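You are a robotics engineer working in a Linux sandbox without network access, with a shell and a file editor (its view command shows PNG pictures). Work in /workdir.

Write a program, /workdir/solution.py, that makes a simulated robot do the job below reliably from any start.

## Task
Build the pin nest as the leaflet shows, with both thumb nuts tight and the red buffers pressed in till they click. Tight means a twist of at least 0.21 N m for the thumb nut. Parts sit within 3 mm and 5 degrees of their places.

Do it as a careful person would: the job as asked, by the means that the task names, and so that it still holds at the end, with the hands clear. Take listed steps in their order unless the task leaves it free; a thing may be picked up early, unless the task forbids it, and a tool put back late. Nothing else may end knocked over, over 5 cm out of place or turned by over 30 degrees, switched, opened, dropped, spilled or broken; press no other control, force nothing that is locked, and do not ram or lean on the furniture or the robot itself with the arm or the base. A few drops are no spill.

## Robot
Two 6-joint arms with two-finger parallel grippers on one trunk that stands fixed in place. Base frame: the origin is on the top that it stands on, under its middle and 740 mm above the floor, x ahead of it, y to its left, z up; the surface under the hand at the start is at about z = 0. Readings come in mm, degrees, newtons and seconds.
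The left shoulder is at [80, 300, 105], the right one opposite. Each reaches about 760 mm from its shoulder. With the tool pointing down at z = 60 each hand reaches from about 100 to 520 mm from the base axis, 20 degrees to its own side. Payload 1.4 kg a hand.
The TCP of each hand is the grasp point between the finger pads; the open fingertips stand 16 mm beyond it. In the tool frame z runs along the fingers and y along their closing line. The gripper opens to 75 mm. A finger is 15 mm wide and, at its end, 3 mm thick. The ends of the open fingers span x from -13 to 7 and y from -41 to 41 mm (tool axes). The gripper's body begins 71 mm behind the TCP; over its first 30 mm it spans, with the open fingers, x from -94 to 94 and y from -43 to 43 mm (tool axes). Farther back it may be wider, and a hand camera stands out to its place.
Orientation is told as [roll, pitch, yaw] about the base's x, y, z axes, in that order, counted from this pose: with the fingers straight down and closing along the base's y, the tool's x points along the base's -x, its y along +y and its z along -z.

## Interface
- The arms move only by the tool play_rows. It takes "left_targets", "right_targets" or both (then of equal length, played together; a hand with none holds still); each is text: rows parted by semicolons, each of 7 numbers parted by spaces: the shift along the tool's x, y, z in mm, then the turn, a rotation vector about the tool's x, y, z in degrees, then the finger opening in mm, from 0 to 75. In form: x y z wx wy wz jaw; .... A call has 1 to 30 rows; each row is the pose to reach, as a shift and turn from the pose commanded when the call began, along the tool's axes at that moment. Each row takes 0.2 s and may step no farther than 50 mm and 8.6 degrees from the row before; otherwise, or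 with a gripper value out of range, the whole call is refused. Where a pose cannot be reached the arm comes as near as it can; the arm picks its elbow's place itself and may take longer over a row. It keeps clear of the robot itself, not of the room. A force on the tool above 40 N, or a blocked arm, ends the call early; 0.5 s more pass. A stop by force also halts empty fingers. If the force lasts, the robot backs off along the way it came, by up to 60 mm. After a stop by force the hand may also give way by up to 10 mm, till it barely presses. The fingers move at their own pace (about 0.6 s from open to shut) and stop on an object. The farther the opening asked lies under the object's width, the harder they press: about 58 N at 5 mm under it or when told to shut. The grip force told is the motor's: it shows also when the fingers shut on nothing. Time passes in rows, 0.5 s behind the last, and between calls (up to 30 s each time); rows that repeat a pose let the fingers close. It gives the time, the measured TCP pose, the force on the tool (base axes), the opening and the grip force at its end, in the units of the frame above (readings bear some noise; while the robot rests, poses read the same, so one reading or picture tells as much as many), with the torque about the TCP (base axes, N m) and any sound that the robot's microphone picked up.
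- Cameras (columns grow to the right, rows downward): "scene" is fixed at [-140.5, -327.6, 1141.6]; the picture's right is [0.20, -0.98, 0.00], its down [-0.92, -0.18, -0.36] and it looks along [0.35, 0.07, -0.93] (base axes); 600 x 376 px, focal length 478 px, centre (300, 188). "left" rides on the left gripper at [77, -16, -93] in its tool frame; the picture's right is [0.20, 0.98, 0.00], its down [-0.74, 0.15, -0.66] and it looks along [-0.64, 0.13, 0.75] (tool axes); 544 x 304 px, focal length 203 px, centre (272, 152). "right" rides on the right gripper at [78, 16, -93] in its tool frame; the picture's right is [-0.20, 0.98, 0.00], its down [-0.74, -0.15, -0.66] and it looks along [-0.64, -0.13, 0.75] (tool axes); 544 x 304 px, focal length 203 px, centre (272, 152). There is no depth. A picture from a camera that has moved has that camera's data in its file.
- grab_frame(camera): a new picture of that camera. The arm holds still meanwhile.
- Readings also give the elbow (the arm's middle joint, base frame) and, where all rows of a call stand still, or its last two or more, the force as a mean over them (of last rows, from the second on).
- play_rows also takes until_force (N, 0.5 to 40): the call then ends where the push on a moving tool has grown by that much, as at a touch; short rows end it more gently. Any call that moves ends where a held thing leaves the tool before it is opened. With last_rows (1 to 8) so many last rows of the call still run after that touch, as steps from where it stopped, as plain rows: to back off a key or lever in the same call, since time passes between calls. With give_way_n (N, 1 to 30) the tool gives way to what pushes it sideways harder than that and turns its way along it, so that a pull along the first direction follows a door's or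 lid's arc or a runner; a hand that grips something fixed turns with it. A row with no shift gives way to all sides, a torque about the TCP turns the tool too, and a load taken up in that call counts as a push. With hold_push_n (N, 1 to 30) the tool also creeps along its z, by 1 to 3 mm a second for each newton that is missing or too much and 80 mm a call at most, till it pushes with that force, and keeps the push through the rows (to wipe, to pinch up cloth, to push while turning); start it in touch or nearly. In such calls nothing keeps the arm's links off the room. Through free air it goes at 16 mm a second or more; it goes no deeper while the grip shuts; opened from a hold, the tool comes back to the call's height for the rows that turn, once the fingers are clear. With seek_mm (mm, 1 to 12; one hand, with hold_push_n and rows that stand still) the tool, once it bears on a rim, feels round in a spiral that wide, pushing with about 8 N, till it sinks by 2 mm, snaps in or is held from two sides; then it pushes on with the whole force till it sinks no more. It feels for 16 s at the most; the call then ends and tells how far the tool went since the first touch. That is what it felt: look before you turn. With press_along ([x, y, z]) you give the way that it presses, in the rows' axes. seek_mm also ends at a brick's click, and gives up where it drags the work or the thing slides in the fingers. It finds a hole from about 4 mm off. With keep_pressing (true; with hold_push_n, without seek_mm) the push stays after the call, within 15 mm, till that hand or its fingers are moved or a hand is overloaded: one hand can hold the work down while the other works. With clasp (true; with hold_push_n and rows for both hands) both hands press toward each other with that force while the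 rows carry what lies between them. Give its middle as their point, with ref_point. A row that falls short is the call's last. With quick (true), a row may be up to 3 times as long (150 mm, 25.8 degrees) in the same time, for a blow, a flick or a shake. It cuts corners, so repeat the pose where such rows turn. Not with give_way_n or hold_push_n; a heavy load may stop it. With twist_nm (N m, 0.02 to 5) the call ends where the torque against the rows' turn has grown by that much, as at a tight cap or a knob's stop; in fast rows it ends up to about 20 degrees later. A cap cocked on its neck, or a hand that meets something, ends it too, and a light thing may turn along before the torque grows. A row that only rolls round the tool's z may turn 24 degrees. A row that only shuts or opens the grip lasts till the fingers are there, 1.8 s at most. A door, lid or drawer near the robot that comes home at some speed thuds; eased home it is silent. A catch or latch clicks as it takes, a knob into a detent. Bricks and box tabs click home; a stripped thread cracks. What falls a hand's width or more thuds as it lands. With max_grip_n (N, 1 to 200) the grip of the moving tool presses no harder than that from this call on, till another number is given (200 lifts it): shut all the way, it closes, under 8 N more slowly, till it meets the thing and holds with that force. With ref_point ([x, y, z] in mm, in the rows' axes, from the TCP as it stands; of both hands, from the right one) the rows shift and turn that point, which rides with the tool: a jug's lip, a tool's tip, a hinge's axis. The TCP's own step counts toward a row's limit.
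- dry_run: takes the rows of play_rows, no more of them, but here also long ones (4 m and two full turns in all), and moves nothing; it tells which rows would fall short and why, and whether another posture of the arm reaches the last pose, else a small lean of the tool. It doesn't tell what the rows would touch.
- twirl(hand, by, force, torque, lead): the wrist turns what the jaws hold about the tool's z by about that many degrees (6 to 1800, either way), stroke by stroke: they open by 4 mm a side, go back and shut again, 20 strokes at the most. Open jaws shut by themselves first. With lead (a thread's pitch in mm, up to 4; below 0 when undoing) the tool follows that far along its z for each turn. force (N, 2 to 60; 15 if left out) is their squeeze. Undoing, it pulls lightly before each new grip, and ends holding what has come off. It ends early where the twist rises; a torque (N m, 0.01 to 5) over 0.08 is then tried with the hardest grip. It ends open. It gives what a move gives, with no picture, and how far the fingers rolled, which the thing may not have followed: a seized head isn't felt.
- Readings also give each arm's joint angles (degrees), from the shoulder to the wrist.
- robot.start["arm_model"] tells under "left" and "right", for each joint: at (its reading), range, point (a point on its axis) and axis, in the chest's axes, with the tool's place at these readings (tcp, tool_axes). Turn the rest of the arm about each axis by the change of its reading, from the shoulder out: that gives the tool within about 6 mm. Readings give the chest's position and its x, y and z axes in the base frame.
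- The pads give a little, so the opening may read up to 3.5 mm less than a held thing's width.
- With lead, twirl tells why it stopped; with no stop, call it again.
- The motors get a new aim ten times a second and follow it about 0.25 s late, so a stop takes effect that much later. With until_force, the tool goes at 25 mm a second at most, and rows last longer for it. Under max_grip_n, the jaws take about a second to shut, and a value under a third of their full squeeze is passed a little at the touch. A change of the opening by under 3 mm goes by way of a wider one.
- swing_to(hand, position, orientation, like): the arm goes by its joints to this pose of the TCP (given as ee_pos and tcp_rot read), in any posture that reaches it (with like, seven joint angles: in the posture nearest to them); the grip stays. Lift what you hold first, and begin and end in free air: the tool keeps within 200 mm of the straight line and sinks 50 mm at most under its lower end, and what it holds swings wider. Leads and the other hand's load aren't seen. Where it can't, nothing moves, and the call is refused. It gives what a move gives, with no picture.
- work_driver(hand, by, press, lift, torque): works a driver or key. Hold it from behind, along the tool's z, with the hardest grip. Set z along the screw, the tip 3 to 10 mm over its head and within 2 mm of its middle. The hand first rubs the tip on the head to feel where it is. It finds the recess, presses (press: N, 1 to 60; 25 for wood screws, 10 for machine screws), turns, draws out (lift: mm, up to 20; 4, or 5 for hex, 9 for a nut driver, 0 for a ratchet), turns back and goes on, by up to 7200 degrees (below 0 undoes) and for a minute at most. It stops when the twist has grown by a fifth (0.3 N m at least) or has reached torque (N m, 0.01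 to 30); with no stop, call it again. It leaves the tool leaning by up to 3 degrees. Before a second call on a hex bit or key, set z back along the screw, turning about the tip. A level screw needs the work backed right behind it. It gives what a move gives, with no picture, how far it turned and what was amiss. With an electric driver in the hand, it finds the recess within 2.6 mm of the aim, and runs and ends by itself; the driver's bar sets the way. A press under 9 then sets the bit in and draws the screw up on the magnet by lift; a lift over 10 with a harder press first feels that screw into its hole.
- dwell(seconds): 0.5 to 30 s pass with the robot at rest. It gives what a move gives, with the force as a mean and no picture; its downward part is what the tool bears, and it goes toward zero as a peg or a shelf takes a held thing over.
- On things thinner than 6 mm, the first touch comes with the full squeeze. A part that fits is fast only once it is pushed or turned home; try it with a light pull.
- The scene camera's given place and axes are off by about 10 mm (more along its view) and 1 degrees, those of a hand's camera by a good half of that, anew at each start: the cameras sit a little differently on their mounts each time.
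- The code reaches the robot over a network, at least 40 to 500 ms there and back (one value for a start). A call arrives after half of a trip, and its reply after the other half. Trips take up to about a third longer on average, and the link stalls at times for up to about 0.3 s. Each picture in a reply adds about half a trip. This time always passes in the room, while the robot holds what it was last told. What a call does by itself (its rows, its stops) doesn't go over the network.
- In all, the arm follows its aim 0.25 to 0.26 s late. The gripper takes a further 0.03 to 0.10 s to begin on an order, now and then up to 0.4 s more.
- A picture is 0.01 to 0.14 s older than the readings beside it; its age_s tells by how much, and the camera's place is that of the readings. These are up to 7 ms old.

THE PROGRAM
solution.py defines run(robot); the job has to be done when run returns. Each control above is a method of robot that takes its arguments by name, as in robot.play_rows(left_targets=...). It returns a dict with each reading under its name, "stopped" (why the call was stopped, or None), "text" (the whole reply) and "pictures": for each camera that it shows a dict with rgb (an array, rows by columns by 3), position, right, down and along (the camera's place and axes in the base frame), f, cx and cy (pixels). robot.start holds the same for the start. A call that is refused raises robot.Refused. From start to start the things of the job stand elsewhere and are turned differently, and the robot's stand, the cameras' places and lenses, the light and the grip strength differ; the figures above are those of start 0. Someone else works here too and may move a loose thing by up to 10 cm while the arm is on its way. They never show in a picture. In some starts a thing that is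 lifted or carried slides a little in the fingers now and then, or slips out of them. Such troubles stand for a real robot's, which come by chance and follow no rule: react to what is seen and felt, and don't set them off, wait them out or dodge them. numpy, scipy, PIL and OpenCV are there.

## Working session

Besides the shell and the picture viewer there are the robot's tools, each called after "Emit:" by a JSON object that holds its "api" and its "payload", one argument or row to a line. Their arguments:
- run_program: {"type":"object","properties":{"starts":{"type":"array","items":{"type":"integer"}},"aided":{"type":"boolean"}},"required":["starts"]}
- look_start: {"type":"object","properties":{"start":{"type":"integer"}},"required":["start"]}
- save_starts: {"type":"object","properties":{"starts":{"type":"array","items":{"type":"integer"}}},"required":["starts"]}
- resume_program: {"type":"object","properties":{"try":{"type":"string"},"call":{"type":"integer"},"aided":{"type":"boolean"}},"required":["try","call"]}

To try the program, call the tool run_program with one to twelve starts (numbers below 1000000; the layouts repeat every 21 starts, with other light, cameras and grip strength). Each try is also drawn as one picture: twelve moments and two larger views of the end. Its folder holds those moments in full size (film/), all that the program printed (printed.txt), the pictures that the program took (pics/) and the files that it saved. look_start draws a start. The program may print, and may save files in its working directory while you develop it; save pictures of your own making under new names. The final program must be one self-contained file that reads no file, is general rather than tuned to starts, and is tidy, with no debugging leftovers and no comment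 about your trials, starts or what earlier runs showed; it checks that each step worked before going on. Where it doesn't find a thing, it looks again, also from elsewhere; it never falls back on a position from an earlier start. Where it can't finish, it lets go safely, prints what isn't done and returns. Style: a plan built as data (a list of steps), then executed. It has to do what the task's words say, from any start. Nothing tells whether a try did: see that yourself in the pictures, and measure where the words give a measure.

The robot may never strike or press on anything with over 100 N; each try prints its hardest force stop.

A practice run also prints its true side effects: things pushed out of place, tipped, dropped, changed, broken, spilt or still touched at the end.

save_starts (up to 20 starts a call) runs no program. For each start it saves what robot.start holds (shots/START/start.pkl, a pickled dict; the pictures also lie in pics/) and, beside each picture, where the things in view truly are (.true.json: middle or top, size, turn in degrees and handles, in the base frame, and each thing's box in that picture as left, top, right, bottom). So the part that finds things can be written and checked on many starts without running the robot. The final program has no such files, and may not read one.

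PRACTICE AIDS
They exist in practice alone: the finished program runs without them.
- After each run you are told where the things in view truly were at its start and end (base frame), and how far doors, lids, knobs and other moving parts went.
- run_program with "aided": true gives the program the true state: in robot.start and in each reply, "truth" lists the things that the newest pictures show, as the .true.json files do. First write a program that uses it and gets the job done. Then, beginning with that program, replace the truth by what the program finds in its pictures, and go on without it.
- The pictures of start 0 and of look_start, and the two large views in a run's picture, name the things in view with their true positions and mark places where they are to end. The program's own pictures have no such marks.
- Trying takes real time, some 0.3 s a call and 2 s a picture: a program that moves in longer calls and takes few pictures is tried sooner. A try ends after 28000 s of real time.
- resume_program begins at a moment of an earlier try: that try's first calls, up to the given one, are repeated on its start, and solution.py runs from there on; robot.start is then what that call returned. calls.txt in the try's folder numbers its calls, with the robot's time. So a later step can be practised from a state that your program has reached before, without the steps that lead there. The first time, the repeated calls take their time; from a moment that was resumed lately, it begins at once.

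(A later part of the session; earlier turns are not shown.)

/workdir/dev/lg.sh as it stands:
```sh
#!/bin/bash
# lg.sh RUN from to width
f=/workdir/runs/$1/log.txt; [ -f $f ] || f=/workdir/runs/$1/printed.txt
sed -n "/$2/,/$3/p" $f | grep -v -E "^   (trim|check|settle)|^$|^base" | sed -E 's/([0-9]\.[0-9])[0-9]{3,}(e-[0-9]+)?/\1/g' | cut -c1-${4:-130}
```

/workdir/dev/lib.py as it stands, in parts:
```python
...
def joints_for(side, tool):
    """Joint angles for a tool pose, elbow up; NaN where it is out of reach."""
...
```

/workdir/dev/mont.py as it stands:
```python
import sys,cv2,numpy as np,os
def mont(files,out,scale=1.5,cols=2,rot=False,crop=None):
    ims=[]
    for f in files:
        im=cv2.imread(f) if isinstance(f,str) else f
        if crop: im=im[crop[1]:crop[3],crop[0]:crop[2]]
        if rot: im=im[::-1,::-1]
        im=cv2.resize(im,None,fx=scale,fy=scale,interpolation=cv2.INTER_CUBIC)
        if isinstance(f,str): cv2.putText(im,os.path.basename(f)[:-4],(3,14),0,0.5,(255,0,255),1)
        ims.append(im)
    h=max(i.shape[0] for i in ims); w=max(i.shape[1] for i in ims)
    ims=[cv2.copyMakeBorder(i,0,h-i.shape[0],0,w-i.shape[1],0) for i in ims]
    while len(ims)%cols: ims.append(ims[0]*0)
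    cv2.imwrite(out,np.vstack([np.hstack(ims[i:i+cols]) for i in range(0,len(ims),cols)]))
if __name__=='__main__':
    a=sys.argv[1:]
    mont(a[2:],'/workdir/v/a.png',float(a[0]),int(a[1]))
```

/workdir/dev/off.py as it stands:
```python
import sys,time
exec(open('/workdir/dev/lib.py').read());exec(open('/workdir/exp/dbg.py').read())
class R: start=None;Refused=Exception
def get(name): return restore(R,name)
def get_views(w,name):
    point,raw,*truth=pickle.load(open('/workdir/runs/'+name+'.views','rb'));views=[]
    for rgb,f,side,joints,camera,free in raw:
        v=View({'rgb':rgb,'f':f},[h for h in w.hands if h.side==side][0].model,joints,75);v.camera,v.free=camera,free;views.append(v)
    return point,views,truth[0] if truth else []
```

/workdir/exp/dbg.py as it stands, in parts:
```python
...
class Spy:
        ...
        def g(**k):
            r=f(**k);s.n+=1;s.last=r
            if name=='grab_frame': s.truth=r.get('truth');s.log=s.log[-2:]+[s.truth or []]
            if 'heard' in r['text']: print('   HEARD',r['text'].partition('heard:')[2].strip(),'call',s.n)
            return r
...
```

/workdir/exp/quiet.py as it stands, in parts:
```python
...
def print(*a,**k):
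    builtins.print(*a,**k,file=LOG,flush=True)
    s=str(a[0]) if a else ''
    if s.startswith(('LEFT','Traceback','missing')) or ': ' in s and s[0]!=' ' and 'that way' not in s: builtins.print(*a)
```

```bash
cd /workdir; cat > dev/y.py <<'E'
import glob
exec(open('/workdir/dev/off.py').read())
for run in sys.argv[1:]:
    print('#',run)
    for f in sorted(glob.glob('/workdir/runs/%s/[cs]0*.pkl'%run)):
        w=get(f)
        print(f[-9:-4],' | '.join('%s %s %s'%(h.name[0]+'*'*(h is w.hand),np.round(joints_for(h.side,h.command)-h.reading,1),np.round(h.lags[1],1)) for h in w.hands))
E
python3 dev/y.py 041_start136 | head -16; python3 dev/y.py 041_start148 041_start138 | cut -c1-190 | head -48
```

```text
# 041_start136
c0108 l* [ 0.   1.5 -1.1  0.7  0.2  0.1] [ 0.  -0.2 -0.  -0.2  0.2  0.1] | r [-0.8 -0.6  0.6 -0.7 -1.2  0.9] [0. 0. 0. 0. 0. 0.]
c0136 l [-0.4 -1.1  1.2  0.5 -0.9  0.6] [ 0.  -0.2 -0.  -0.2  0.2  0.1] | r* [-0.1 -0.8 -0.3 -0.  -0.1  0.7] [ 0.   0.   0.  -0.1 -0.1  0. ]
c0159 l [-0.4 -1.1  1.2  0.5 -0.9  0.6] [ 0.  -0.2 -0.  -0.2  0.2  0.1] | r* [ 0.  -1.1 -0.7  0.4 -0.1  0. ] [ 0.   0.   0.  -0.3 -0.   0. ]
c0181 l [-0.4 -1.1  1.2  0.5 -0.9  0.6] [ 0.  -0.2 -0.  -0.2  0.2  0.1] | r* [ 0.2 -1.2 -0.8  0.5  0.1  0.1] [0.  0.  0.  0.  0.1 0. ]
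c0202 l [-0.4 -1.1  1.2  0.5 -0.9  0.6] [ 0.  -0.2 -0.  -0.2  0.2  0.1] | r* [-0.2 -1.2 -1.   0.7  0.  -0.1] [ 0.  0.  0. -0. -0.  0.]
c0230 l [-0.4 -1.1  1.2  0.5 -0.9  0.6] [ 0.  -0.2 -0.  -0.2  0.2  0.1] | r* [-0.  -1.  -0.7  0.6 -0.1  0. ] [-0.  -0.2  0.  -0.  -0.1  0. ]
c0272 l* [ -0.4   8.5 -17.7  12.7  -0.3   0.6] [ 0.3  1.7 -1.8  0.9  0.4  0.8] | r [-0.  -0.4 -1.1  1.1  0.6  1. ] [-0.  -0.2  0.  -0.  -0.1  0. ]
c0342 l [-0.3 -0.8  0.8 -0.9 -0.9  1.4] [ 0.3  1.7 -1.8  0.9  0.4  0.8] | r* [-0.  -0.7  0.7 -0.7 -0.8  1.6] [-0.  -0.2  0.  -0.  -0.1  0. ]
c0368 l* [-0.1 -0.6  0.1  0.8  0.  -1.3] [ 0.3  1.  -1.8 -0.5  0.   0.8] | r [-0.  -0.7  0.7 -0.7 -0.8  1.6] [-0.  -0.2  0.  -0.  -0.1  0. ]
c0411 l* [-0.1  0.6 -2.3  1.2  0.   0.4] [ 0.   0.  -0.3 -0.   0.   0.5] | r [-0.  -0.7  0.7 -0.7 -0.8  1.6] [-0.  -0.2  0.  -0.  -0.1  0. ]
c0436 l [-0.6 -0.6  0.6 -0.2 -0.8  1.1] [ 0.   0.  -0.3 -0.   0.   0.5] | r* [ 0.1 -1.1 -1.1  1.1  0.   0.1] [-0.   0.1  0.   0.1 -0.   0. ]
c0464 l [-0.6 -0.6  0.6 -0.2 -0.8  1.1] [ 0.   0.  -0.3 -0.   0.   0.5] | r* [ 0.2 -1.9 -0.2  0.5 -0.1  0.2] [0.1 0.2 0.1 0.  0.  0. ]
c0495 l [-0.6 -0.6  0.6 -0.2 -0.8  1.1] [ 0.   0.  -0.3 -0.   0.   0.5] | r* [ 0.2 -1.  -0.8  0.7 -0.3  0.1] [ 0.1 -0.2 -0.1 -0.1 -0.4 -0.1]
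c0577 l [-0.6 -0.6  0.6 -0.2 -0.8  1.1] [ 0.   0.  -0.3 -0.   0.   0.5] | r* [-0.2  0.6 -0.6 -0.   0.5  0.7] [ 0.  -0.3 -0.4  0.4  0.  -0. ]
c0653 l [-0.6 -0.6  0.6 -0.2 -0.8  1.1] [ 0.   0.  -0.3 -0.   0.   0.5] | r* [-0.2  0.9 -1.2  0.8  0.5  0.6] [ 0.  -0.2 -0.3 -0.1  0.2  0. ]
# 041_start148
c0083 l* [ 0.1 -0.9 -0.8  0.1 -0.3 -0.7] [ 0.  -0.1  0.2  0.1 -0.1  0. ] | r [-0.6 -0.8  1.  -1.  -1.1  0.5] [0. 0. 0. 0. 0. 0.]
c0179 l* [-0.2 -0.8 -0.9  0.4 -0.4 -0.8] [ 0.6  1.1  0.8 -0.5  1.1  0.4] | r [-0.6 -0.8  1.  -1.  -1.1  0.5] [0. 0. 0. 0. 0. 0.]
c0209 l [-0.5 -0.6  0.5  0.9 -0.5  0.9] [ 0.6  1.1  0.8 -0.5  1.1  0.4] | r* [-0.2  1.1 -1.2  0.7 -0.4  0.5] [-0.5  0.3  0.  -0.3  0.9 -0.2]
c0266 l* [-0.4 -0.6  0.8 -0.9 -0.4  0.5] [ 0.1  0.8 -0.3  0.8  0.1  0.3] | r [-0.1 -0.8 -1.2  0.7  0.4 -1.7] [-0.4  0.1  0.   0.   0.5 -0.2]
c0295 l* [ 0.  -0.6 -1.4  0.4  0.1  0.2] [-0.1  0.3 -0.1 -0.1  0.1  0.3] | r [-0.1 -0.8 -1.2  0.7  0.4 -1.7] [-0.4  0.1  0.   0.   0.5 -0.2]
c0322 l* [ 0.3 -1.  -1.   0.4  0.2  0.4] [ 0.2  0.1 -0.1  0.1  0.   0.2] | r [-0.1 -0.8 -1.2  0.7  0.4 -1.7] [-0.4  0.1  0.   0.   0.5 -0.2]
c0348 l* [ 0.  -1.6 -0.4  0.1  0.   0.2] [ 0.1 -0.1 -0.1  0.1 -0.   0.2] | r [-0.1 -0.8 -1.2  0.7  0.4 -1.7] [-0.4  0.1  0.   0.   0.5 -0.2]
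c0371 l* [-0.  -1.1 -0.9  0.3  0.  -0.1] [ 0.1 -0.1 -0.2  0.1  0.1  0.1] | r [-0.1 -0.8 -1.2  0.7  0.4 -1.7] [-0.4  0.1  0.   0.   0.5 -0.2]
c0398 l* [-0.  -1.1 -0.7  0.3  0.1  0.1] [ 0.1 -0.1  0.1  0.   0.1  0.1] | r [-0.1 -0.8 -1.2  0.7  0.4 -1.7] [-0.4  0.1  0.   0.   0.5 -0.2]
c0433 l* [ 0.  -0.8 -0.8  0.2  0.1  0.4] [ 0.1  0.2  0.  -0.1  0.1  0.3] | r [-0.1 -0.8 -1.2  0.7  0.4 -1.7] [-0.4  0.1  0.   0.   0.5 -0.2]
c0514 l* [-0.9  2.5 -3.4  2.6 -0.9  0.1] [ 0.2  0.2  0.1 -0.  -0.1  0.2] | r [-0.1 -0.8 -1.2  0.7  0.4 -1.7] [-0.4  0.1  0.   0.   0.5 -0.2]
c0556 l* [-0.2  1.8 -4.3  3.1 -1.2  0. ] [-0.3  1.8 -1.8  1.8 -1.4 -0.1] | r [-0.1 -0.8 -1.2  0.7  0.4 -1.7] [-0.4  0.1  0.   0.   0.5 -0.2]
c0586 l* [ 0.4  2.3 -3.7  2.8 -0.   0. ] [-0.1  1.8 -1.8  1.7 -0.5 -0.2] | r [-0.1 -0.8 -1.2  0.7  0.4 -1.7] [-0.4  0.1  0.   0.   0.5 -0.2]
c0611 l [ 4.2  0.2 -4.2  3.   3.7  1.6] [-0.1  1.8 -1.8  1.7 -0.5 -0.2] | r* [-0.   1.1 -1.1  0.4  0.5 -0. ] [-0.4 -0.6 -0.  -0.2  0.5 -0.1]
c0640 l* [-0.1 -0.3  0.5  0.1  0.3 -0.9] [-0.1  1.8 -1.8  1.8 -0.7 -0.2] | r [-0.  -0.6  0.6 -0.7 -0.8  1.2] [-0.4 -0.6 -0.  -0.2  0.5 -0.1]
c0662 l [-0.5 -0.8 -1.2  0.8 -0.8  0.8] [-0.1  1.8 -1.8  1.8 -0.7 -0.2] | r* [-0.2  1.9  0.1 -0.3  0.3 -0. ] [-0.2 -0.6 -0.1 -0.   0.3 -0.1]
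48/s0 l [-0.2 -0.5  0.6 -0.7 -0.7  1.2] [0. 0. 0. 0. 0. 0.] | r* [-0.6 -0.8  1.  -1.  -1.1  0.5] [0. 0. 0. 0. 0. 0.]
# 041_start138
c0081 l* [ 1.2 -0.4 -1.8  0.8  1.7  0.9] [ 0.7  1.  -0.3  0.2  1.6  0.7] | r [-0.4 -0.6  0.8 -0.8 -1.   1.2] [0. 0. 0. 0. 0. 0.]
c0109 l* [ 1.4 -0.6 -1.4  0.7  2.   1.2] [ 0.7 -0.2 -0.3  0.1  1.8  0.7] | r [-0.4 -0.6  0.8 -0.8 -1.   1.2] [0. 0. 0. 0. 0. 0.]
c0139 l* [ 1.4 -0.8 -2.1  0.7  1.9  1.4] [ 1.5  0.2 -0.4  0.2  1.8  1.4] | r [-0.4 -0.6  0.8 -0.8 -1.   1.2] [0. 0. 0. 0. 0. 0.]
c0170 l* [ 1.4 -0.2 -2.2  0.8  2.   1.4] [ 1.   0.5 -0.7 -0.   1.8  1.5] | r [-0.4 -0.6  0.8 -0.8 -1.   1.2] [0. 0. 0. 0. 0. 0.]
c0199 l* [ 0.2  0.5 -0.7 -0.  -0.4 -0.5] [ 0.6 -1.8  0.   0.6  1.   1.4] | r [-0.4 -0.6  0.8 -0.8 -1.   1.2] [0. 0. 0. 0. 0. 0.]
c0274 l* [ 0.3 -1.1 -0.9  0.8  0.1  0.4] [ 0.1 -0.8  0.1  0.   0.   1. ] | r [-0.4 -0.6  0.8 -0.8 -1.   1.2] [0. 0. 0. 0. 0. 0.]
c0305 l* [ 0.1 -1.4 -0.3  0.7 -0.2  0.9] [ 0.1 -0.7  0.3 -0.1 -0.3  1. ] | r [-0.4 -0.6  0.8 -0.8 -1.   1.2] [0. 0. 0. 0. 0. 0.]
c0333 l* [ 0.2 -0.3  0.6  0.5 -0.7 -0.6] [ 0.1 -0.7  0.3 -0.1 -0.3  1. ] | r [-0.4 -0.6  0.8 -0.8 -1.   1.2] [0. 0. 0. 0. 0. 0.]
c0356 l* [-0.2  0.   0.3  0.3  0.6  0.6] [ 0.1 -0.4  0.3 -1.6  0.6  1. ] | r [-0.4 -0.6  0.8 -0.8 -1.   1.2] [0. 0. 0. 0. 0. 0.]
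c0388 l* [ 0.6 -0.5  0.5  0.6 -0.7 -0.5] [-0.6  1.6  0.8  1.4 -0.2  0.3] | r [-0.4 -0.6  0.8 -0.8 -1.   1.2] [0. 0. 0. 0. 0. 0.]
c0414 l* [ 0.6 -0.4  0.5  0.6 -0.8 -0.2] [ 0.6  1.8  1.4 -1.6  1.7 -0.9] | r [-0.4 -0.6  0.8 -0.8 -1.   1.2] [0. 0. 0. 0. 0. 0.]
c0440 l* [-0.1 -0.4  0.5 -0.6  0.4  0.7] [-0.6  1.8  1.8 -1.6  1.6  0.3] | r [-0.4 -0.6  0.8 -0.8 -1.   1.2] [0. 0. 0. 0. 0. 0.]
c0470 l* [ 0.6 -0.3 -0.9 -0.4 -0.7 -0.1] [-0.   1.   1.1  0.3 -0.9  0.3] | r [-0.4 -0.6  0.8 -0.8 -1.   1.2] [0. 0. 0. 0. 0. 0.]
c0495 l* [ 0.7 -0.3  0.6  0.5 -0.8 -0.1] [-1.1 -0.8  1.8 -1.4  1.8  1.5] | r [-0.4 -0.6  0.8 -0.8 -1.   1.2] [0. 0. 0. 0. 0. 0.]
38/s0 l [-0.5 -1.   1.  -0.8 -1.1  1.2] [0. 0. 0. 0. 0. 0.] | r* [-0.4 -0.6  0.8 -0.8 -1.   1.2] [0. 0. 0. 0. 0. 0.]
```

```bash
cd /workdir; python3 dev/y.py 041_start130 041_start149 041_start134 | awk '{print}' | python3 -c "
import sys,re
for l in sys.stdin:
    if l[0]=='#': print(l,end='');continue
    gs=re.findall(r'\[(.*?)\]',l)
    v=[max(abs(float(x)) for x in g.split()) for g in gs]
    if max(v[0],v[2])>2 or max(v[1],v[3])>1: print(l[:190],end='' if l[:190].endswith('\n') else '\n')
"; cd runs/041_start130; python3 ../../dev/mont.py 0.6 3 t120_held.jpg t121_held.jpg t123_held.jpg t125_held.jpg t128_seated.jpg t023_part.jpg
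```

```text
# 041_start130
c0588 l [-0.2 -1.   1.2  0.6  0.8 -1.5] [ 0.1 -0.3  0.1 -0.   0.7  0.1] | r* [-0.3  2.1  0.  -0.2 -0.1 -0.1] [-0.1 -0.  -0.1 -0.2 -0.1 -0.1]
# 041_start149
c0239 l* [-0.2 -0.7  0.8 -0.8 -0.6  0.9] [ 0.   0.4 -0.   0.1  0.   0. ] | r [-0.3 -1.1 -0.5  0.8  0.8 -2.6] [ 0.  -0.   0.  -0.2  0.3  0. ]
c0329 l* [ 0.2  0.1  2.9 -2.5 -0.4 -0.8] [-0.   1.6  0.8 -0.9 -1.3 -0.4] | r [-0.5 -0.6 -1.1 -0.5 -1.   0.9] [ 0.  -0.   0.   0.   0.8  0. ]
c0360 l [ 2.3 -1.1  2.2 -0.8  1.8  2.7] [-0.   1.6  0.8 -0.9 -1.3 -0.4] | r* [-0.1 -1.1 -0.8  0.4  0.3  0. ] [ 0.  -0.1  0.  -0.   0.1  0. ]
c0389 l [ 2.3 -1.1  2.2 -0.8  1.8  2.7] [-0.   1.6  0.8 -0.9 -1.3 -0.4] | r* [-0.  -1.1 -0.7  0.1  0.1 -0. ] [ 0.  -0.   0.  -0.1  0.   0. ]
c0414 l [ 2.3 -1.1  2.2 -0.8  1.8  2.7] [-0.   1.6  0.8 -0.9 -1.3 -0.4] | r* [-0.1 -1.7 -0.4  0.1 -0.  -0.1] [ 0.   0.   0.  -0.1 -0.1  0. ]
c0438 l [ 2.3 -1.1  2.2 -0.8  1.8  2.7] [-0.   1.6  0.8 -0.9 -1.3 -0.4] | r* [ 0.2  0.3 -1.1  0.5  0.1  0. ] [ 0.  -0.3 -0.2  0.2  0.   0. ]
c0456 l [ 2.3 -1.1  2.2 -0.8  1.8  2.7] [-0.   1.6  0.8 -0.9 -1.3 -0.4] | r* [ 0.1  1.6  0.8 -0.5 -0.   0. ] [ 0.  -0.3 -0.2  0.1  0.   0. ]
c0504 l [ 2.3 -1.1  2.2 -0.8  1.8  2.7] [-0.   1.6  0.8 -0.9 -1.3 -0.4] | r* [ 0.  -1.2 -0.6  0.2  0.1  0.1] [ 0.  -0.3 -0.2  0.1  0.   0. ]
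c0538 l [ 2.3 -1.1  2.2 -0.8  1.8  2.7] [-0.   1.6  0.8 -0.9 -1.3 -0.4] | r* [-0.   1.8  0.3 -0.2 -0.5 -0. ] [ 0.  -0.3 -0.2  0.1  0.1  0. ]
c0585 l [ 2.3 -1.1  2.2 -0.8  1.8  2.7] [-0.   1.6  0.8 -0.9 -1.3 -0.4] | r* [-0.   1.2 -1.   0.6  0.1  0.1] [ 0.  -0.3 -0.2  0.1  0.1  0. ]
c0602 l [ 2.3 -1.1  2.2 -0.8  1.8  2.7] [-0.   1.6  0.8 -0.9 -1.3 -0.4] | r* [ 0.   0.7  0.2  0.2 -0.5  0.1] [ 0.  -0.3 -0.2  0.1  0.1  0. ]
c0605 l [ 2.3 -1.1  2.2 -0.8  1.8  2.7] [-0.   1.6  0.8 -0.9 -1.3 -0.4] | r* [-0.1 -0.9 -0.7  0.3  0.2  0.1] [ 0.  -0.3 -0.2  0.1  0.1  0. ]
c0625 l [ 2.3 -1.1  2.2 -0.8  1.8  2.7] [-0.   1.6  0.8 -0.9 -1.3 -0.4] | r* [-0.   1.   0.2  0.2 -0.1 -0.1] [ 0.  -0.3 -0.2 -0.   0.   0. ]
c0630 l [ 2.3 -1.1  2.2 -0.8  1.8  2.7] [-0.   1.6  0.8 -0.9 -1.3 -0.4] | r* [ 0.  -1.3 -0.5  0.1  0.2 -0. ] [ 0.  -0.3 -0.2 -0.   0.   0. ]
# 041_start134
c0341 l* [ 0.1  2.1  0.4 -0.6 -0.2  0.6] [-0.   0.1 -0.3 -0.  -0.1 -0. ] | r [-0.6 -0.7  0.4 -0.6 -1.   1.1] [0. 0. 0. 0. 0. 0.]
```

View /workdir/v/a.png

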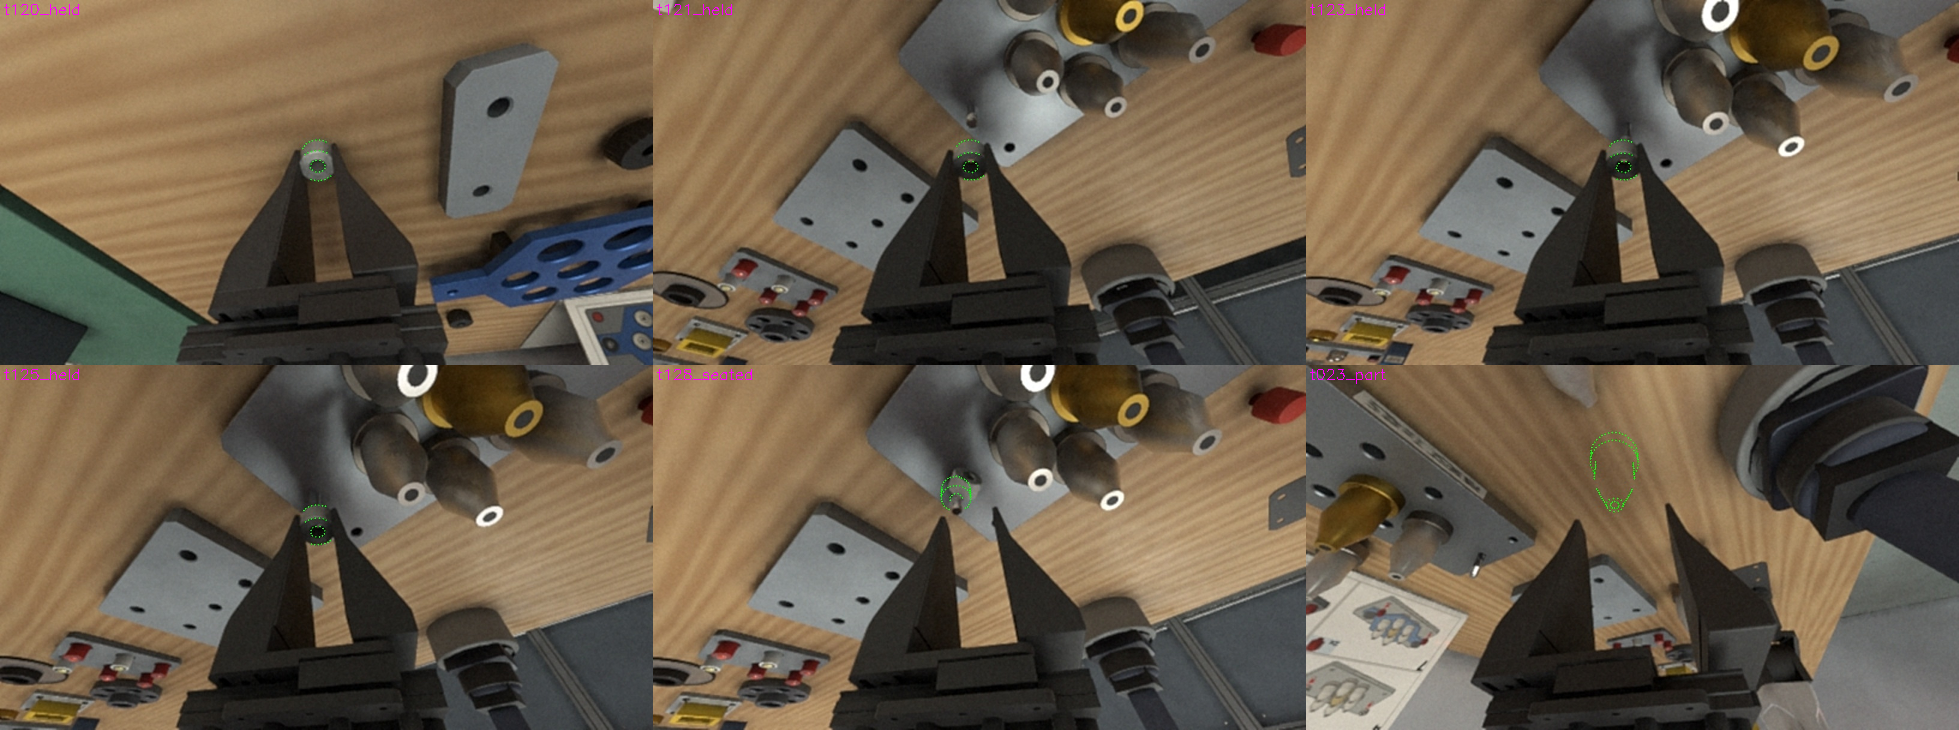

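```bash
cd /workdir; bash dev/lg.sh 041_start149 "== steel pin 5 in" "== sleeve 2" 190 | grep -v -E "#[0-9]+ (base|held)" | head -70; cat > dev/st.py <<'E'
import re,glob,collections,numpy as np
D=collections.defaultdict(list);N=[]
for f in sorted(glob.glob('/workdir/runs/0[34]*/log.txt')+glob.glob('/workdir/runs/03[0-7]*/printed.txt')):
    step=None;landed=None;hs=[];last=None
    for l in open(f):
        if l.startswith('=='):
            if hs and len(hs)>4: N.append((f.split('/')[3],last,hs[0],hs[-1],round(hs[0]-hs[-1],1)))
            step=l.split()[1]+(l.split()[2] if l.split()[1] in('thumb',) else '');hs=[]
        if l.startswith('   landed'): landed=[float(x) for x in re.findall(r'-?\d+\.?\d*(?:e-?\d+)?',l)]
        elif l.startswith('   foot from') and landed:
            v=[float(x) for x in re.findall(r'-?\d+\.?\d*(?:e-?\d+)?',l)];D[step].append((round(v[2],1),round(np.hypot(*v[:2]),1)));last=v[2];landed=None
        if l.startswith('   nut height'): hs.append(float(l.split()[2]))
for k,v in D.items(): print(k,len(v),' '.join('%g/%g'%x for x in sorted(v)[-60:]))
for n in N: print(n)
E
python3 dev/st.py
```

```text
== steel pin 5 in its hole  t 374.6 call 202 real 509
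   chose 85.7 left [141.5  178.84  16.55] lean 98.1 tilt -100.0 spin 3.9
   #64 part score 0.75 seen 1.00 moved [-0.13  2.67 -0.96  0.02 -0.15 -0.1 ]
   #65 part score 0.76 seen 1.00 moved [-1.03 -0.33  0.78 -0.05  0.53  0.35]
   off by [ 0.62 -0.42  1.09]
   width 26.6 58.7
   grip [-51.39   0.99  -1.08] -100.0
   eased to 5.7
   swung to -10.4 lean 50.9 [-6.56 -0.44 49.83]
   relay 0 40.3 [125.77  28.19  56.71]
   #70 part score 0.13 seen 1.00 moved [-1.62  5.   -0.38 -0.02 -0.04  0.01]
steel pin 5 in its hole: the steel pin is not where it was
== steel pin 5 in its hole upset t 428.0 call 229 real 584
   sure of steel pin [(0.39, [290.0, -49.0, 53.0], 0), (0.32, [157.0, 39.0, 35.0], 0), (0.29, [276.0, -40.0, 53.0], 0), (0.26, [237.0, -29.0, 35.0], 0), (0.25, [247.0, 102.0, 53.0], 0), (0.2
   sure of nut [(0.87, [163.0, -55.0, 7.0], 0), (0.41, [159.0, -48.0, 6.0], 0), (0.33, [284.0, -46.0, 25.0], 0), (0.3, [169.0, -62.0, 7.0], 0), (0.26, [171.0, -49.0, 7.0], 0), (0.26, [162.0,
   sure of steel pin [(0.68, [175.0, 30.0, 16.0], 99), (0.35, [272.0, 10.0, 31.0], 103), (0.32, [284.0, 8.0, 33.0], 102), (0.32, [152.0, -134.0, 15.0], 101), (0.31, [299.0, 9.0, 33.0], 99), 
   searched [121.8   31.3  116.37] 2 missing {}
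   truth steel pin [179.0, 30.0, 16.0] tilt 99 ours (array([175.,  30.,  16.]), 99)
== steel pin 5 in its hole  t 438.9 call 239 real 598
   chose 64.5 right [175.47  29.85  16.21] lean 99.3 tilt 100.0 spin -2.4
   #71 part score 0.72 seen 1.00 moved [ 2.   -3.85  0.75  0.63  1.29  0.48]
   #72 part score 0.71 seen 1.00 moved [-0.93  2.35  0.91 -0.13 -0.3  -0.61]
   off by [-0.11 -0.47  0.55]
   width 26.6 58.9
   grip [48.19  0.65 -1.51] 99.4
   eased to 3.6
   swung to -25.7 lean 13.8 [ 4.17  1.51 37.59]
   foot from entry [-5.47  5.75 58.22] [ 7.58 -8.13]
   foot from entry [-0.15  0.07  4.78] [ 1.54 -4.16]
   landed [ 1.76 -2.39 -0.89]
   foot from entry [ 0.02  0.39 -1.16] [ 2.78 -2.95]
   foot from entry [0.1  0.48 1.57] [ 0.7  -0.52]
   landed [ 1.48 -3.15 -2.87]
   foot from entry [-0.15  0.42 -3.03] [2.3  0.49]
   lowered [ 0.05 -0.72  7.04] [-4.4, 3.4, 8.0] 
   eased [ 2.83 -2.96  8.31]
   #87 seated score 0.77 seen 0.67 moved [-0.22  0.78  2.05 -0.13  0.61 -0.  ]
== steel pin 6 in its hole  t 519.7 call 283 real 712
   chose 124.4 left [142.04 247.38  35.85] lean 0.2 tilt -28.0 spin -0.1
   #88 part score 0.72 seen 1.00 moved [-0.85  2.75  0.32 -0.06 -0.27  0.  ]
   #89 part score 0.81 seen 1.00 moved [-0.21 -0.31  1.53  0.12 -0.14 -0.  ]
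   off by [-0.04 -1.24  0.6 ]
   width 26.9 59.2
   grip [-16.     0.14  40.23] -27.9
   foot from entry [ 1.5  -5.56 73.11] [0.09 1.19]
   foot from entry [3.46 0.64 7.5 ] [-1.26 -0.28]
   landed [-0.02  1.26 -7.12]
   foot from entry [ 0.39  0.16 -7.01] [ 0.26 -1.97]
   lowered [-0.95  1.31  3.1 ] [-0.2, -5.4, 2.8] 
   eased [-0.59  0.96  3.76]
   #98 seated score 0.80 seen 1.00 moved [ 0.05  0.05  5.34  0.05  0.71 -0.  ]
steel pin 6 in its hole: the steel pin does not sit in its place
== steel pin 6 in its hole upset t 581.0 call 315 real 799
   searched [269.04 -82.5  103.1 ] 3 missing {}
== steel pin 6 in its hole  t 601.2 call 329 real 822
   chose -115.3 right [271.83 -80.27  45.37] lean 0.6 tilt 2.3 spin 0.3
   dry run 8 right hand would fall short: row 6, 7, 8 (row 6: joint 6 at its end (1 is at the shoulder); short by 38.0 mm and 147.0 degrees; another posture of the
steel pin 6 in its hole: the right hand cannot get there that way
== steel pin 6 in its hole  t 610.8 call 331 real 836
   chose -89.1 right [271.83 -80.27  45.37] lean 0.6 tilt 1.6 spin 0.5
   dry run 8 right hand would fall short: row 7, 8 (row 7: joint 6 at its end (1 is at the shoulder); short by 42.0 mm and 163.0 degrees; another posture of the ar
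steel pin 6 in its hole: the right hand cannot get there that way
== steel pin 6 in its hole  t 610.8 call 332 real 845
   chose -87.3 left [271.83 -80.27  45.37] lean 0.6 tilt 2.3 spin -0.0
   dry run 9 left hand would fall short: row 6, 7, 8, 9 (row 6: joint 4, 6 at its end (1 is at the shoulder); short by 48.0 mm and 143.0 degrees; another posture o
steel pin 6 in its hole: the left hand cannot get there that way
== steel pin 6 in its hole  t 610.8 call 333 real 852
   chose -84.9 left [271.83 -80.27  45.37] lean 0.6 tilt 10.0 spin -0.5
   dry run 8 left hand would fall short: row 7, 8 (row 7: joint 4 at its end (1 is at the shoulder); short by 83.0 mm and 203.0 degrees; another posture of the arm
steel pin 6 in its hole: the left hand cannot get there that way
brass 22 -13.2/0.7 -12.6/0.5 -12.4/0 -11.7/0.7 -11.5/0.6 -11.2/0.4 -10.9/0.7 -10.9/1 -10.8/0.2 -10.8/0.8 -10.6/0.2 -10.6/0.4 -10.5/0.7 -10.3/0.6 -9.2/0.2 -8.3/0.4 -7.7/0.7 -6.4/0.5 -5.8/0.8 6.5/10.2 7.2/9.3 64.5/3.9
steel 125 -9.6/0.6 -9.6/0.9 -9.6/0.9 -9.6/1 -9.6/1.1 -9.6/1.3 -9.6/1.3 -9.5/0.7 -9.5/0.8 -9.5/0.9 -9.5/0.9 -9.4/0.6 -9.4/0.6 -9.2/0.5 -9.1/0.4 -9.1/0.7 -9.1/0.9 -9.1/0.9 -9/0.5 -8.9/1.5 -8.9/1.6 -8.8/0.3 -8.8/1.2 -8.8/1.2 -8.5/0.3 -8.5/1.1 -8.5/2.5 -8.4/0.9 -8.3/1.1 -8.2/0.7 -8/0.8 -8/1.4 -7.9/0.5 -7.5/0.3 -7.5/0.6 -7.2/0.5 -7.1/2.3 -7/0.4 -6.5/0.8 -6.4/0.5 -5.7/1.4 -5/0.8 -4.9/0.7 -4.1/3.4 -3.8/3.9 -3.2/1.3 -3/0.4 -1.2/0.4 -0.4/1.2 -0.2/0.7 -0.1/0.8 0.5/2.8 0.5/4.3 0.6/2.4 0.8/3.8 1.3/3.2 1.4/4.3 65.6/3 65.6/4.8 65.8/4.1
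thumbnut 35 -3.7/1.3 -3.7/1.6 -3.3/1.3 -3.2/0.9 -3.2/2.2 -2.9/1 -2.6/0.6 -2.5/0.4 -2.5/0.9 -2.5/1 -2.4/0.7 -2.4/0.8 -2.3/1.1 -2.2/0.6 -2/0.5 -1.9/0.2 -1.7/0.4 -1.7/0.7 -1.7/1 -1.6/0.9 -1.4/0.5 -1.3/0.5 -1.3/0.8 -1.2/0.6 -1.2/0.9 -1.2/1.3 -0.7/0.9 -0.6/1 -0.5/1.1 -0.4/1.3 0.1/1.4 0.2/1.2 0.2/1.2 0.2/1.5 1.3/4.9
buffer 35 -12.8/2.1 -11.1/2.2 -10.7/0.7 -10.7/1 -10.1/0.9 -10.1/1.7 -9.8/1 -9.8/1.1 -9.7/0.8 -9.7/1.1 -9.7/1.4 -9.4/1 -9.2/1.3 -9.1/1.6 -9/0.7 -8.6/0.6 -8.6/1.3 -8/0.4 -7.2/0.4 -7.2/0.7 -5.6/0.7 -4.9/0.3 -4/0.7 -2.3/0.8 -1.6/1.1 -1.2/1.5 -1/3 -0.9/3 -0.6/1.8 -0.6/2.2 -0.4/2.3 0/2.9 1.3/2.7 40.5/45.6 62.3/3.4
sleeve 30 -16.2/0.8 -14.1/0.4 -14/0.8 -13.2/0.9 -13.2/0.9 -12.8/0 -12.8/0.2 -12.7/0.6 -12.7/0.6 -12.6/0.2 -12.6/0.6 -12.3/0.2 -12.3/0.2 -12.3/1.1 -12.3/1.3 -12.2/0.4 -12.2/1 -11.9/0.5 -11.7/1 -11.3/1 -11.3/1.2 -11/1 -10.9/0.4 -10.8/0.8 -10/0.6 -9.9/1 -3.9/1.4 -1.9/2.3 -1.5/1.6 -1.4/1.1
('033_start1', -2.17, 8.34, 1.69, 6.7)
('033_start1', -2.42, 7.72, 0.74, 7.0)
('034_start42', -2.62, 7.9, 1.0, 6.9)
('034_start42', -1.69, 8.23, 0.82, 7.4)
('034_start47', -2.55, 6.6, 1.34, 5.3)
('034_start47', -3.66, 7.82, 0.38, 7.4)
('037_start98', -2.36, 8.4, 0.43, 8.0)
('037_start98', -1.3, 8.31, 1.01, 7.3)
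('038_start111', -1.73, 8.26, 1.02, 7.2)
('038_start111', -3.23, 6.24, 1.05, 5.2)
('039_start120', -2.48, 8.13, 1.18, 7.0)
('039_start120', -1.64, 7.94, 0.9, 7.0)
('039_start127', -2.93, 7.96, 1.3, 6.7)
('039_start127', -2.03, 7.61, 1.07, 6.5)
('039_start129', -3.74, 8.07, 1.03, 7.0)
('039_start129', -3.28, 7.78, -0.03, 7.8)
('041_start130', -1.23, 7.53, 1.48, 6.1)
('041_start130', -3.24, 7.7, 0.68, 7.0)
('041_start134', -2.48, 8.18, 1.36, 6.8)
('041_start134', -1.94, 8.14, 0.85, 7.3)
('041_start136', -1.41, 8.73, 2.06, 6.7)
('041_start136', -1.41, 1.47, 1.87, -0.4)
('041_start136', -1.34, 8.14, 0.98, 7.2)
('041_start149', -2.31, 9.09, 1.47, 7.6)
('041_start149', -1.7, 8.44, 0.49, 7.9)
```

```bash
cd /workdir; bash dev/lg.sh 041_start148 "== brass pin in the middle hole  t 183" "t 374" 160 | head -50
```

```text
== brass pin in the middle hole  t 183.8 call 83 real 233
   chose 82.1 left [456.62  29.44  17.55] lean 98.0 tilt 124.0 spin 3.2
   #4 part score 0.66 seen 0.85 moved [-0.51 -2.35  2.39  0.44  0.66  0.22]
   #5 part score 0.73 seen 0.90 moved [-0.45  1.44  0.72  0.48  0.69 -1.88]
   off by [-1.26  1.22  0.68]
   width 26.9 57.2
   #6 held score 0.72 seen 0.78 moved [ 0.33  0.88 -0.87  0.15  0.14 -0.37]
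   grip [ 39.4    1.88 -19.31] 124.1
   #7 held score 0.87 seen 0.80 moved [-0.1  -0.27 -0.36  1.11 -0.21  0.05]
   eased to 3.7
   #8 held score 0.53 seen 0.69 moved [   0.17   -5.61  -83.29 -155.43   26.3     0.31]
   swung to -32.3 lean 7.5 [ 2.99 -1.91 39.11]
   #9 held score 0.64 seen 0.78 moved [-0.64 -0.25 -7.33  1.26  1.5   0.72]
   #10 base score 0.84 seen 0.56 moved [-1.01 -0.33  0.58 -0.01 -0.05 -0.27]
   foot from entry [ 0.16  2.86 52.76] [ 1.53 -1.93]
   #11 held score 0.73 seen 0.75 moved [-1.07  0.26 -0.29  0.45  0.84  0.34]
   #12 base score 0.83 seen 0.45 moved [ 0.45  0.33 -0.39  0.08 -0.17  0.22]
   foot from entry [-1.49 -1.94  7.12] [0.72 0.5 ]
   landed [ -1.23 -10.32   5.87]
   #13 held score 0.48 seen 0.75 moved [-0.32  0.23  0.04  0.26 -0.71 -0.17]
   #14 base score 0.80 seen 0.47 moved [-0.81  0.14 -1.51  0.07 -0.02 -0.33]
   foot from entry [-1.47 -9.19  7.16] [2.18 2.94]
   #15 held score 0.49 seen 0.71 moved [-0.37 -0.14 -0.09 -0.12  0.12  0.02]
   #16 base score 0.82 seen 0.44 moved [ 0.58  0.38  1.2  -0.09 -0.13  0.4 ]
   foot from entry [ 2.36 -1.34  6.67] [-0.75  0.8 ]
   landed [ -2.23 -10.88   4.85]
   #17 held score 0.43 seen 0.73 moved [-0.08  0.15  0.13 -0.52 -0.71 -0.23]
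   #18 base score 0.81 seen 0.47 moved [-0.93  0.03 -1.81  0.15  0.02 -0.46]
   foot from entry [ -2.05 -10.     6.48] [2.74 4.41]
   #19 held score 0.44 seen 0.74 moved [ 0.31 -0.    0.05  0.05 -0.42 -0.13]
   #20 base score 0.82 seen 0.43 moved [ 1.4   0.34  1.75 -0.01 -0.12  0.44]
   foot from entry [-3.7  -1.69  5.25] [0.13 0.68]
   landed [ -4.23 -11.88   2.62]
   #21 held score 0.28 seen 0.63 moved [ 2.3   2.83 -0.05  3.68 -0.93  0.22]
brass pin in the middle hole: the brass pin is not in the fingers as it was
== brass pin in the middle hole upset t 296.1 call 142 real 374
   relay 0 36.4 [373.29 269.38  52.32]
   dry run 14 left hand would fall short: row 11, 12, 13, 14 (row 11: joint 4 at its end (1 is at the shoulder); short by 19.0 mm and 313.0 degrees; another pos
brass pin in the middle hole: the left hand cannot get there that way
== brass pin in the middle hole upset t 299.1 call 144 real 388
   relay 0 32.2 [186.71  30.62  52.32]
   #22 held score 0.47 seen 0.74 moved [ 0.42 -1.92 -0.88 -6.27  3.61 -0.51]
   #23 held score 0.80 seen 0.61 moved [ 14.86  16.24   0.43  23.59 -16.56   0.76]
brass pin in the middle hole: stopped in row 10 (left hand): the force on the tool passed its limit at 44 N (the readings are from after the stop); the commande
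== brass pin in the middle hole upset t 326.8 call 154 real 418
   relay 99 80.5 [157.72  19.1   26.4 ]
   #24 held score 0.81 seen 0.62 moved [-0.76  1.46  0.96 -0.69 -0.08 -0.57]
   #25 part score 0.83 seen 1.00 moved [-1.26 -4.44  1.77 -0.41  0.06 -0.08]
   searched [198.23  36.97  80.32] 3 missing {}
   truth brass pin [160.0, -11.0, 16.0] tilt 99 ours (array([155., -11.,  17.]), 99)
```

```bash
cd /workdir/runs/041_start148; python3 ../../dev/mont.py 0.6 3 t007_held.jpg t008_held.jpg t009_held.jpg t011_held.jpg t013_held.jpg t023_held.jpg
```

```text
(no output)
```

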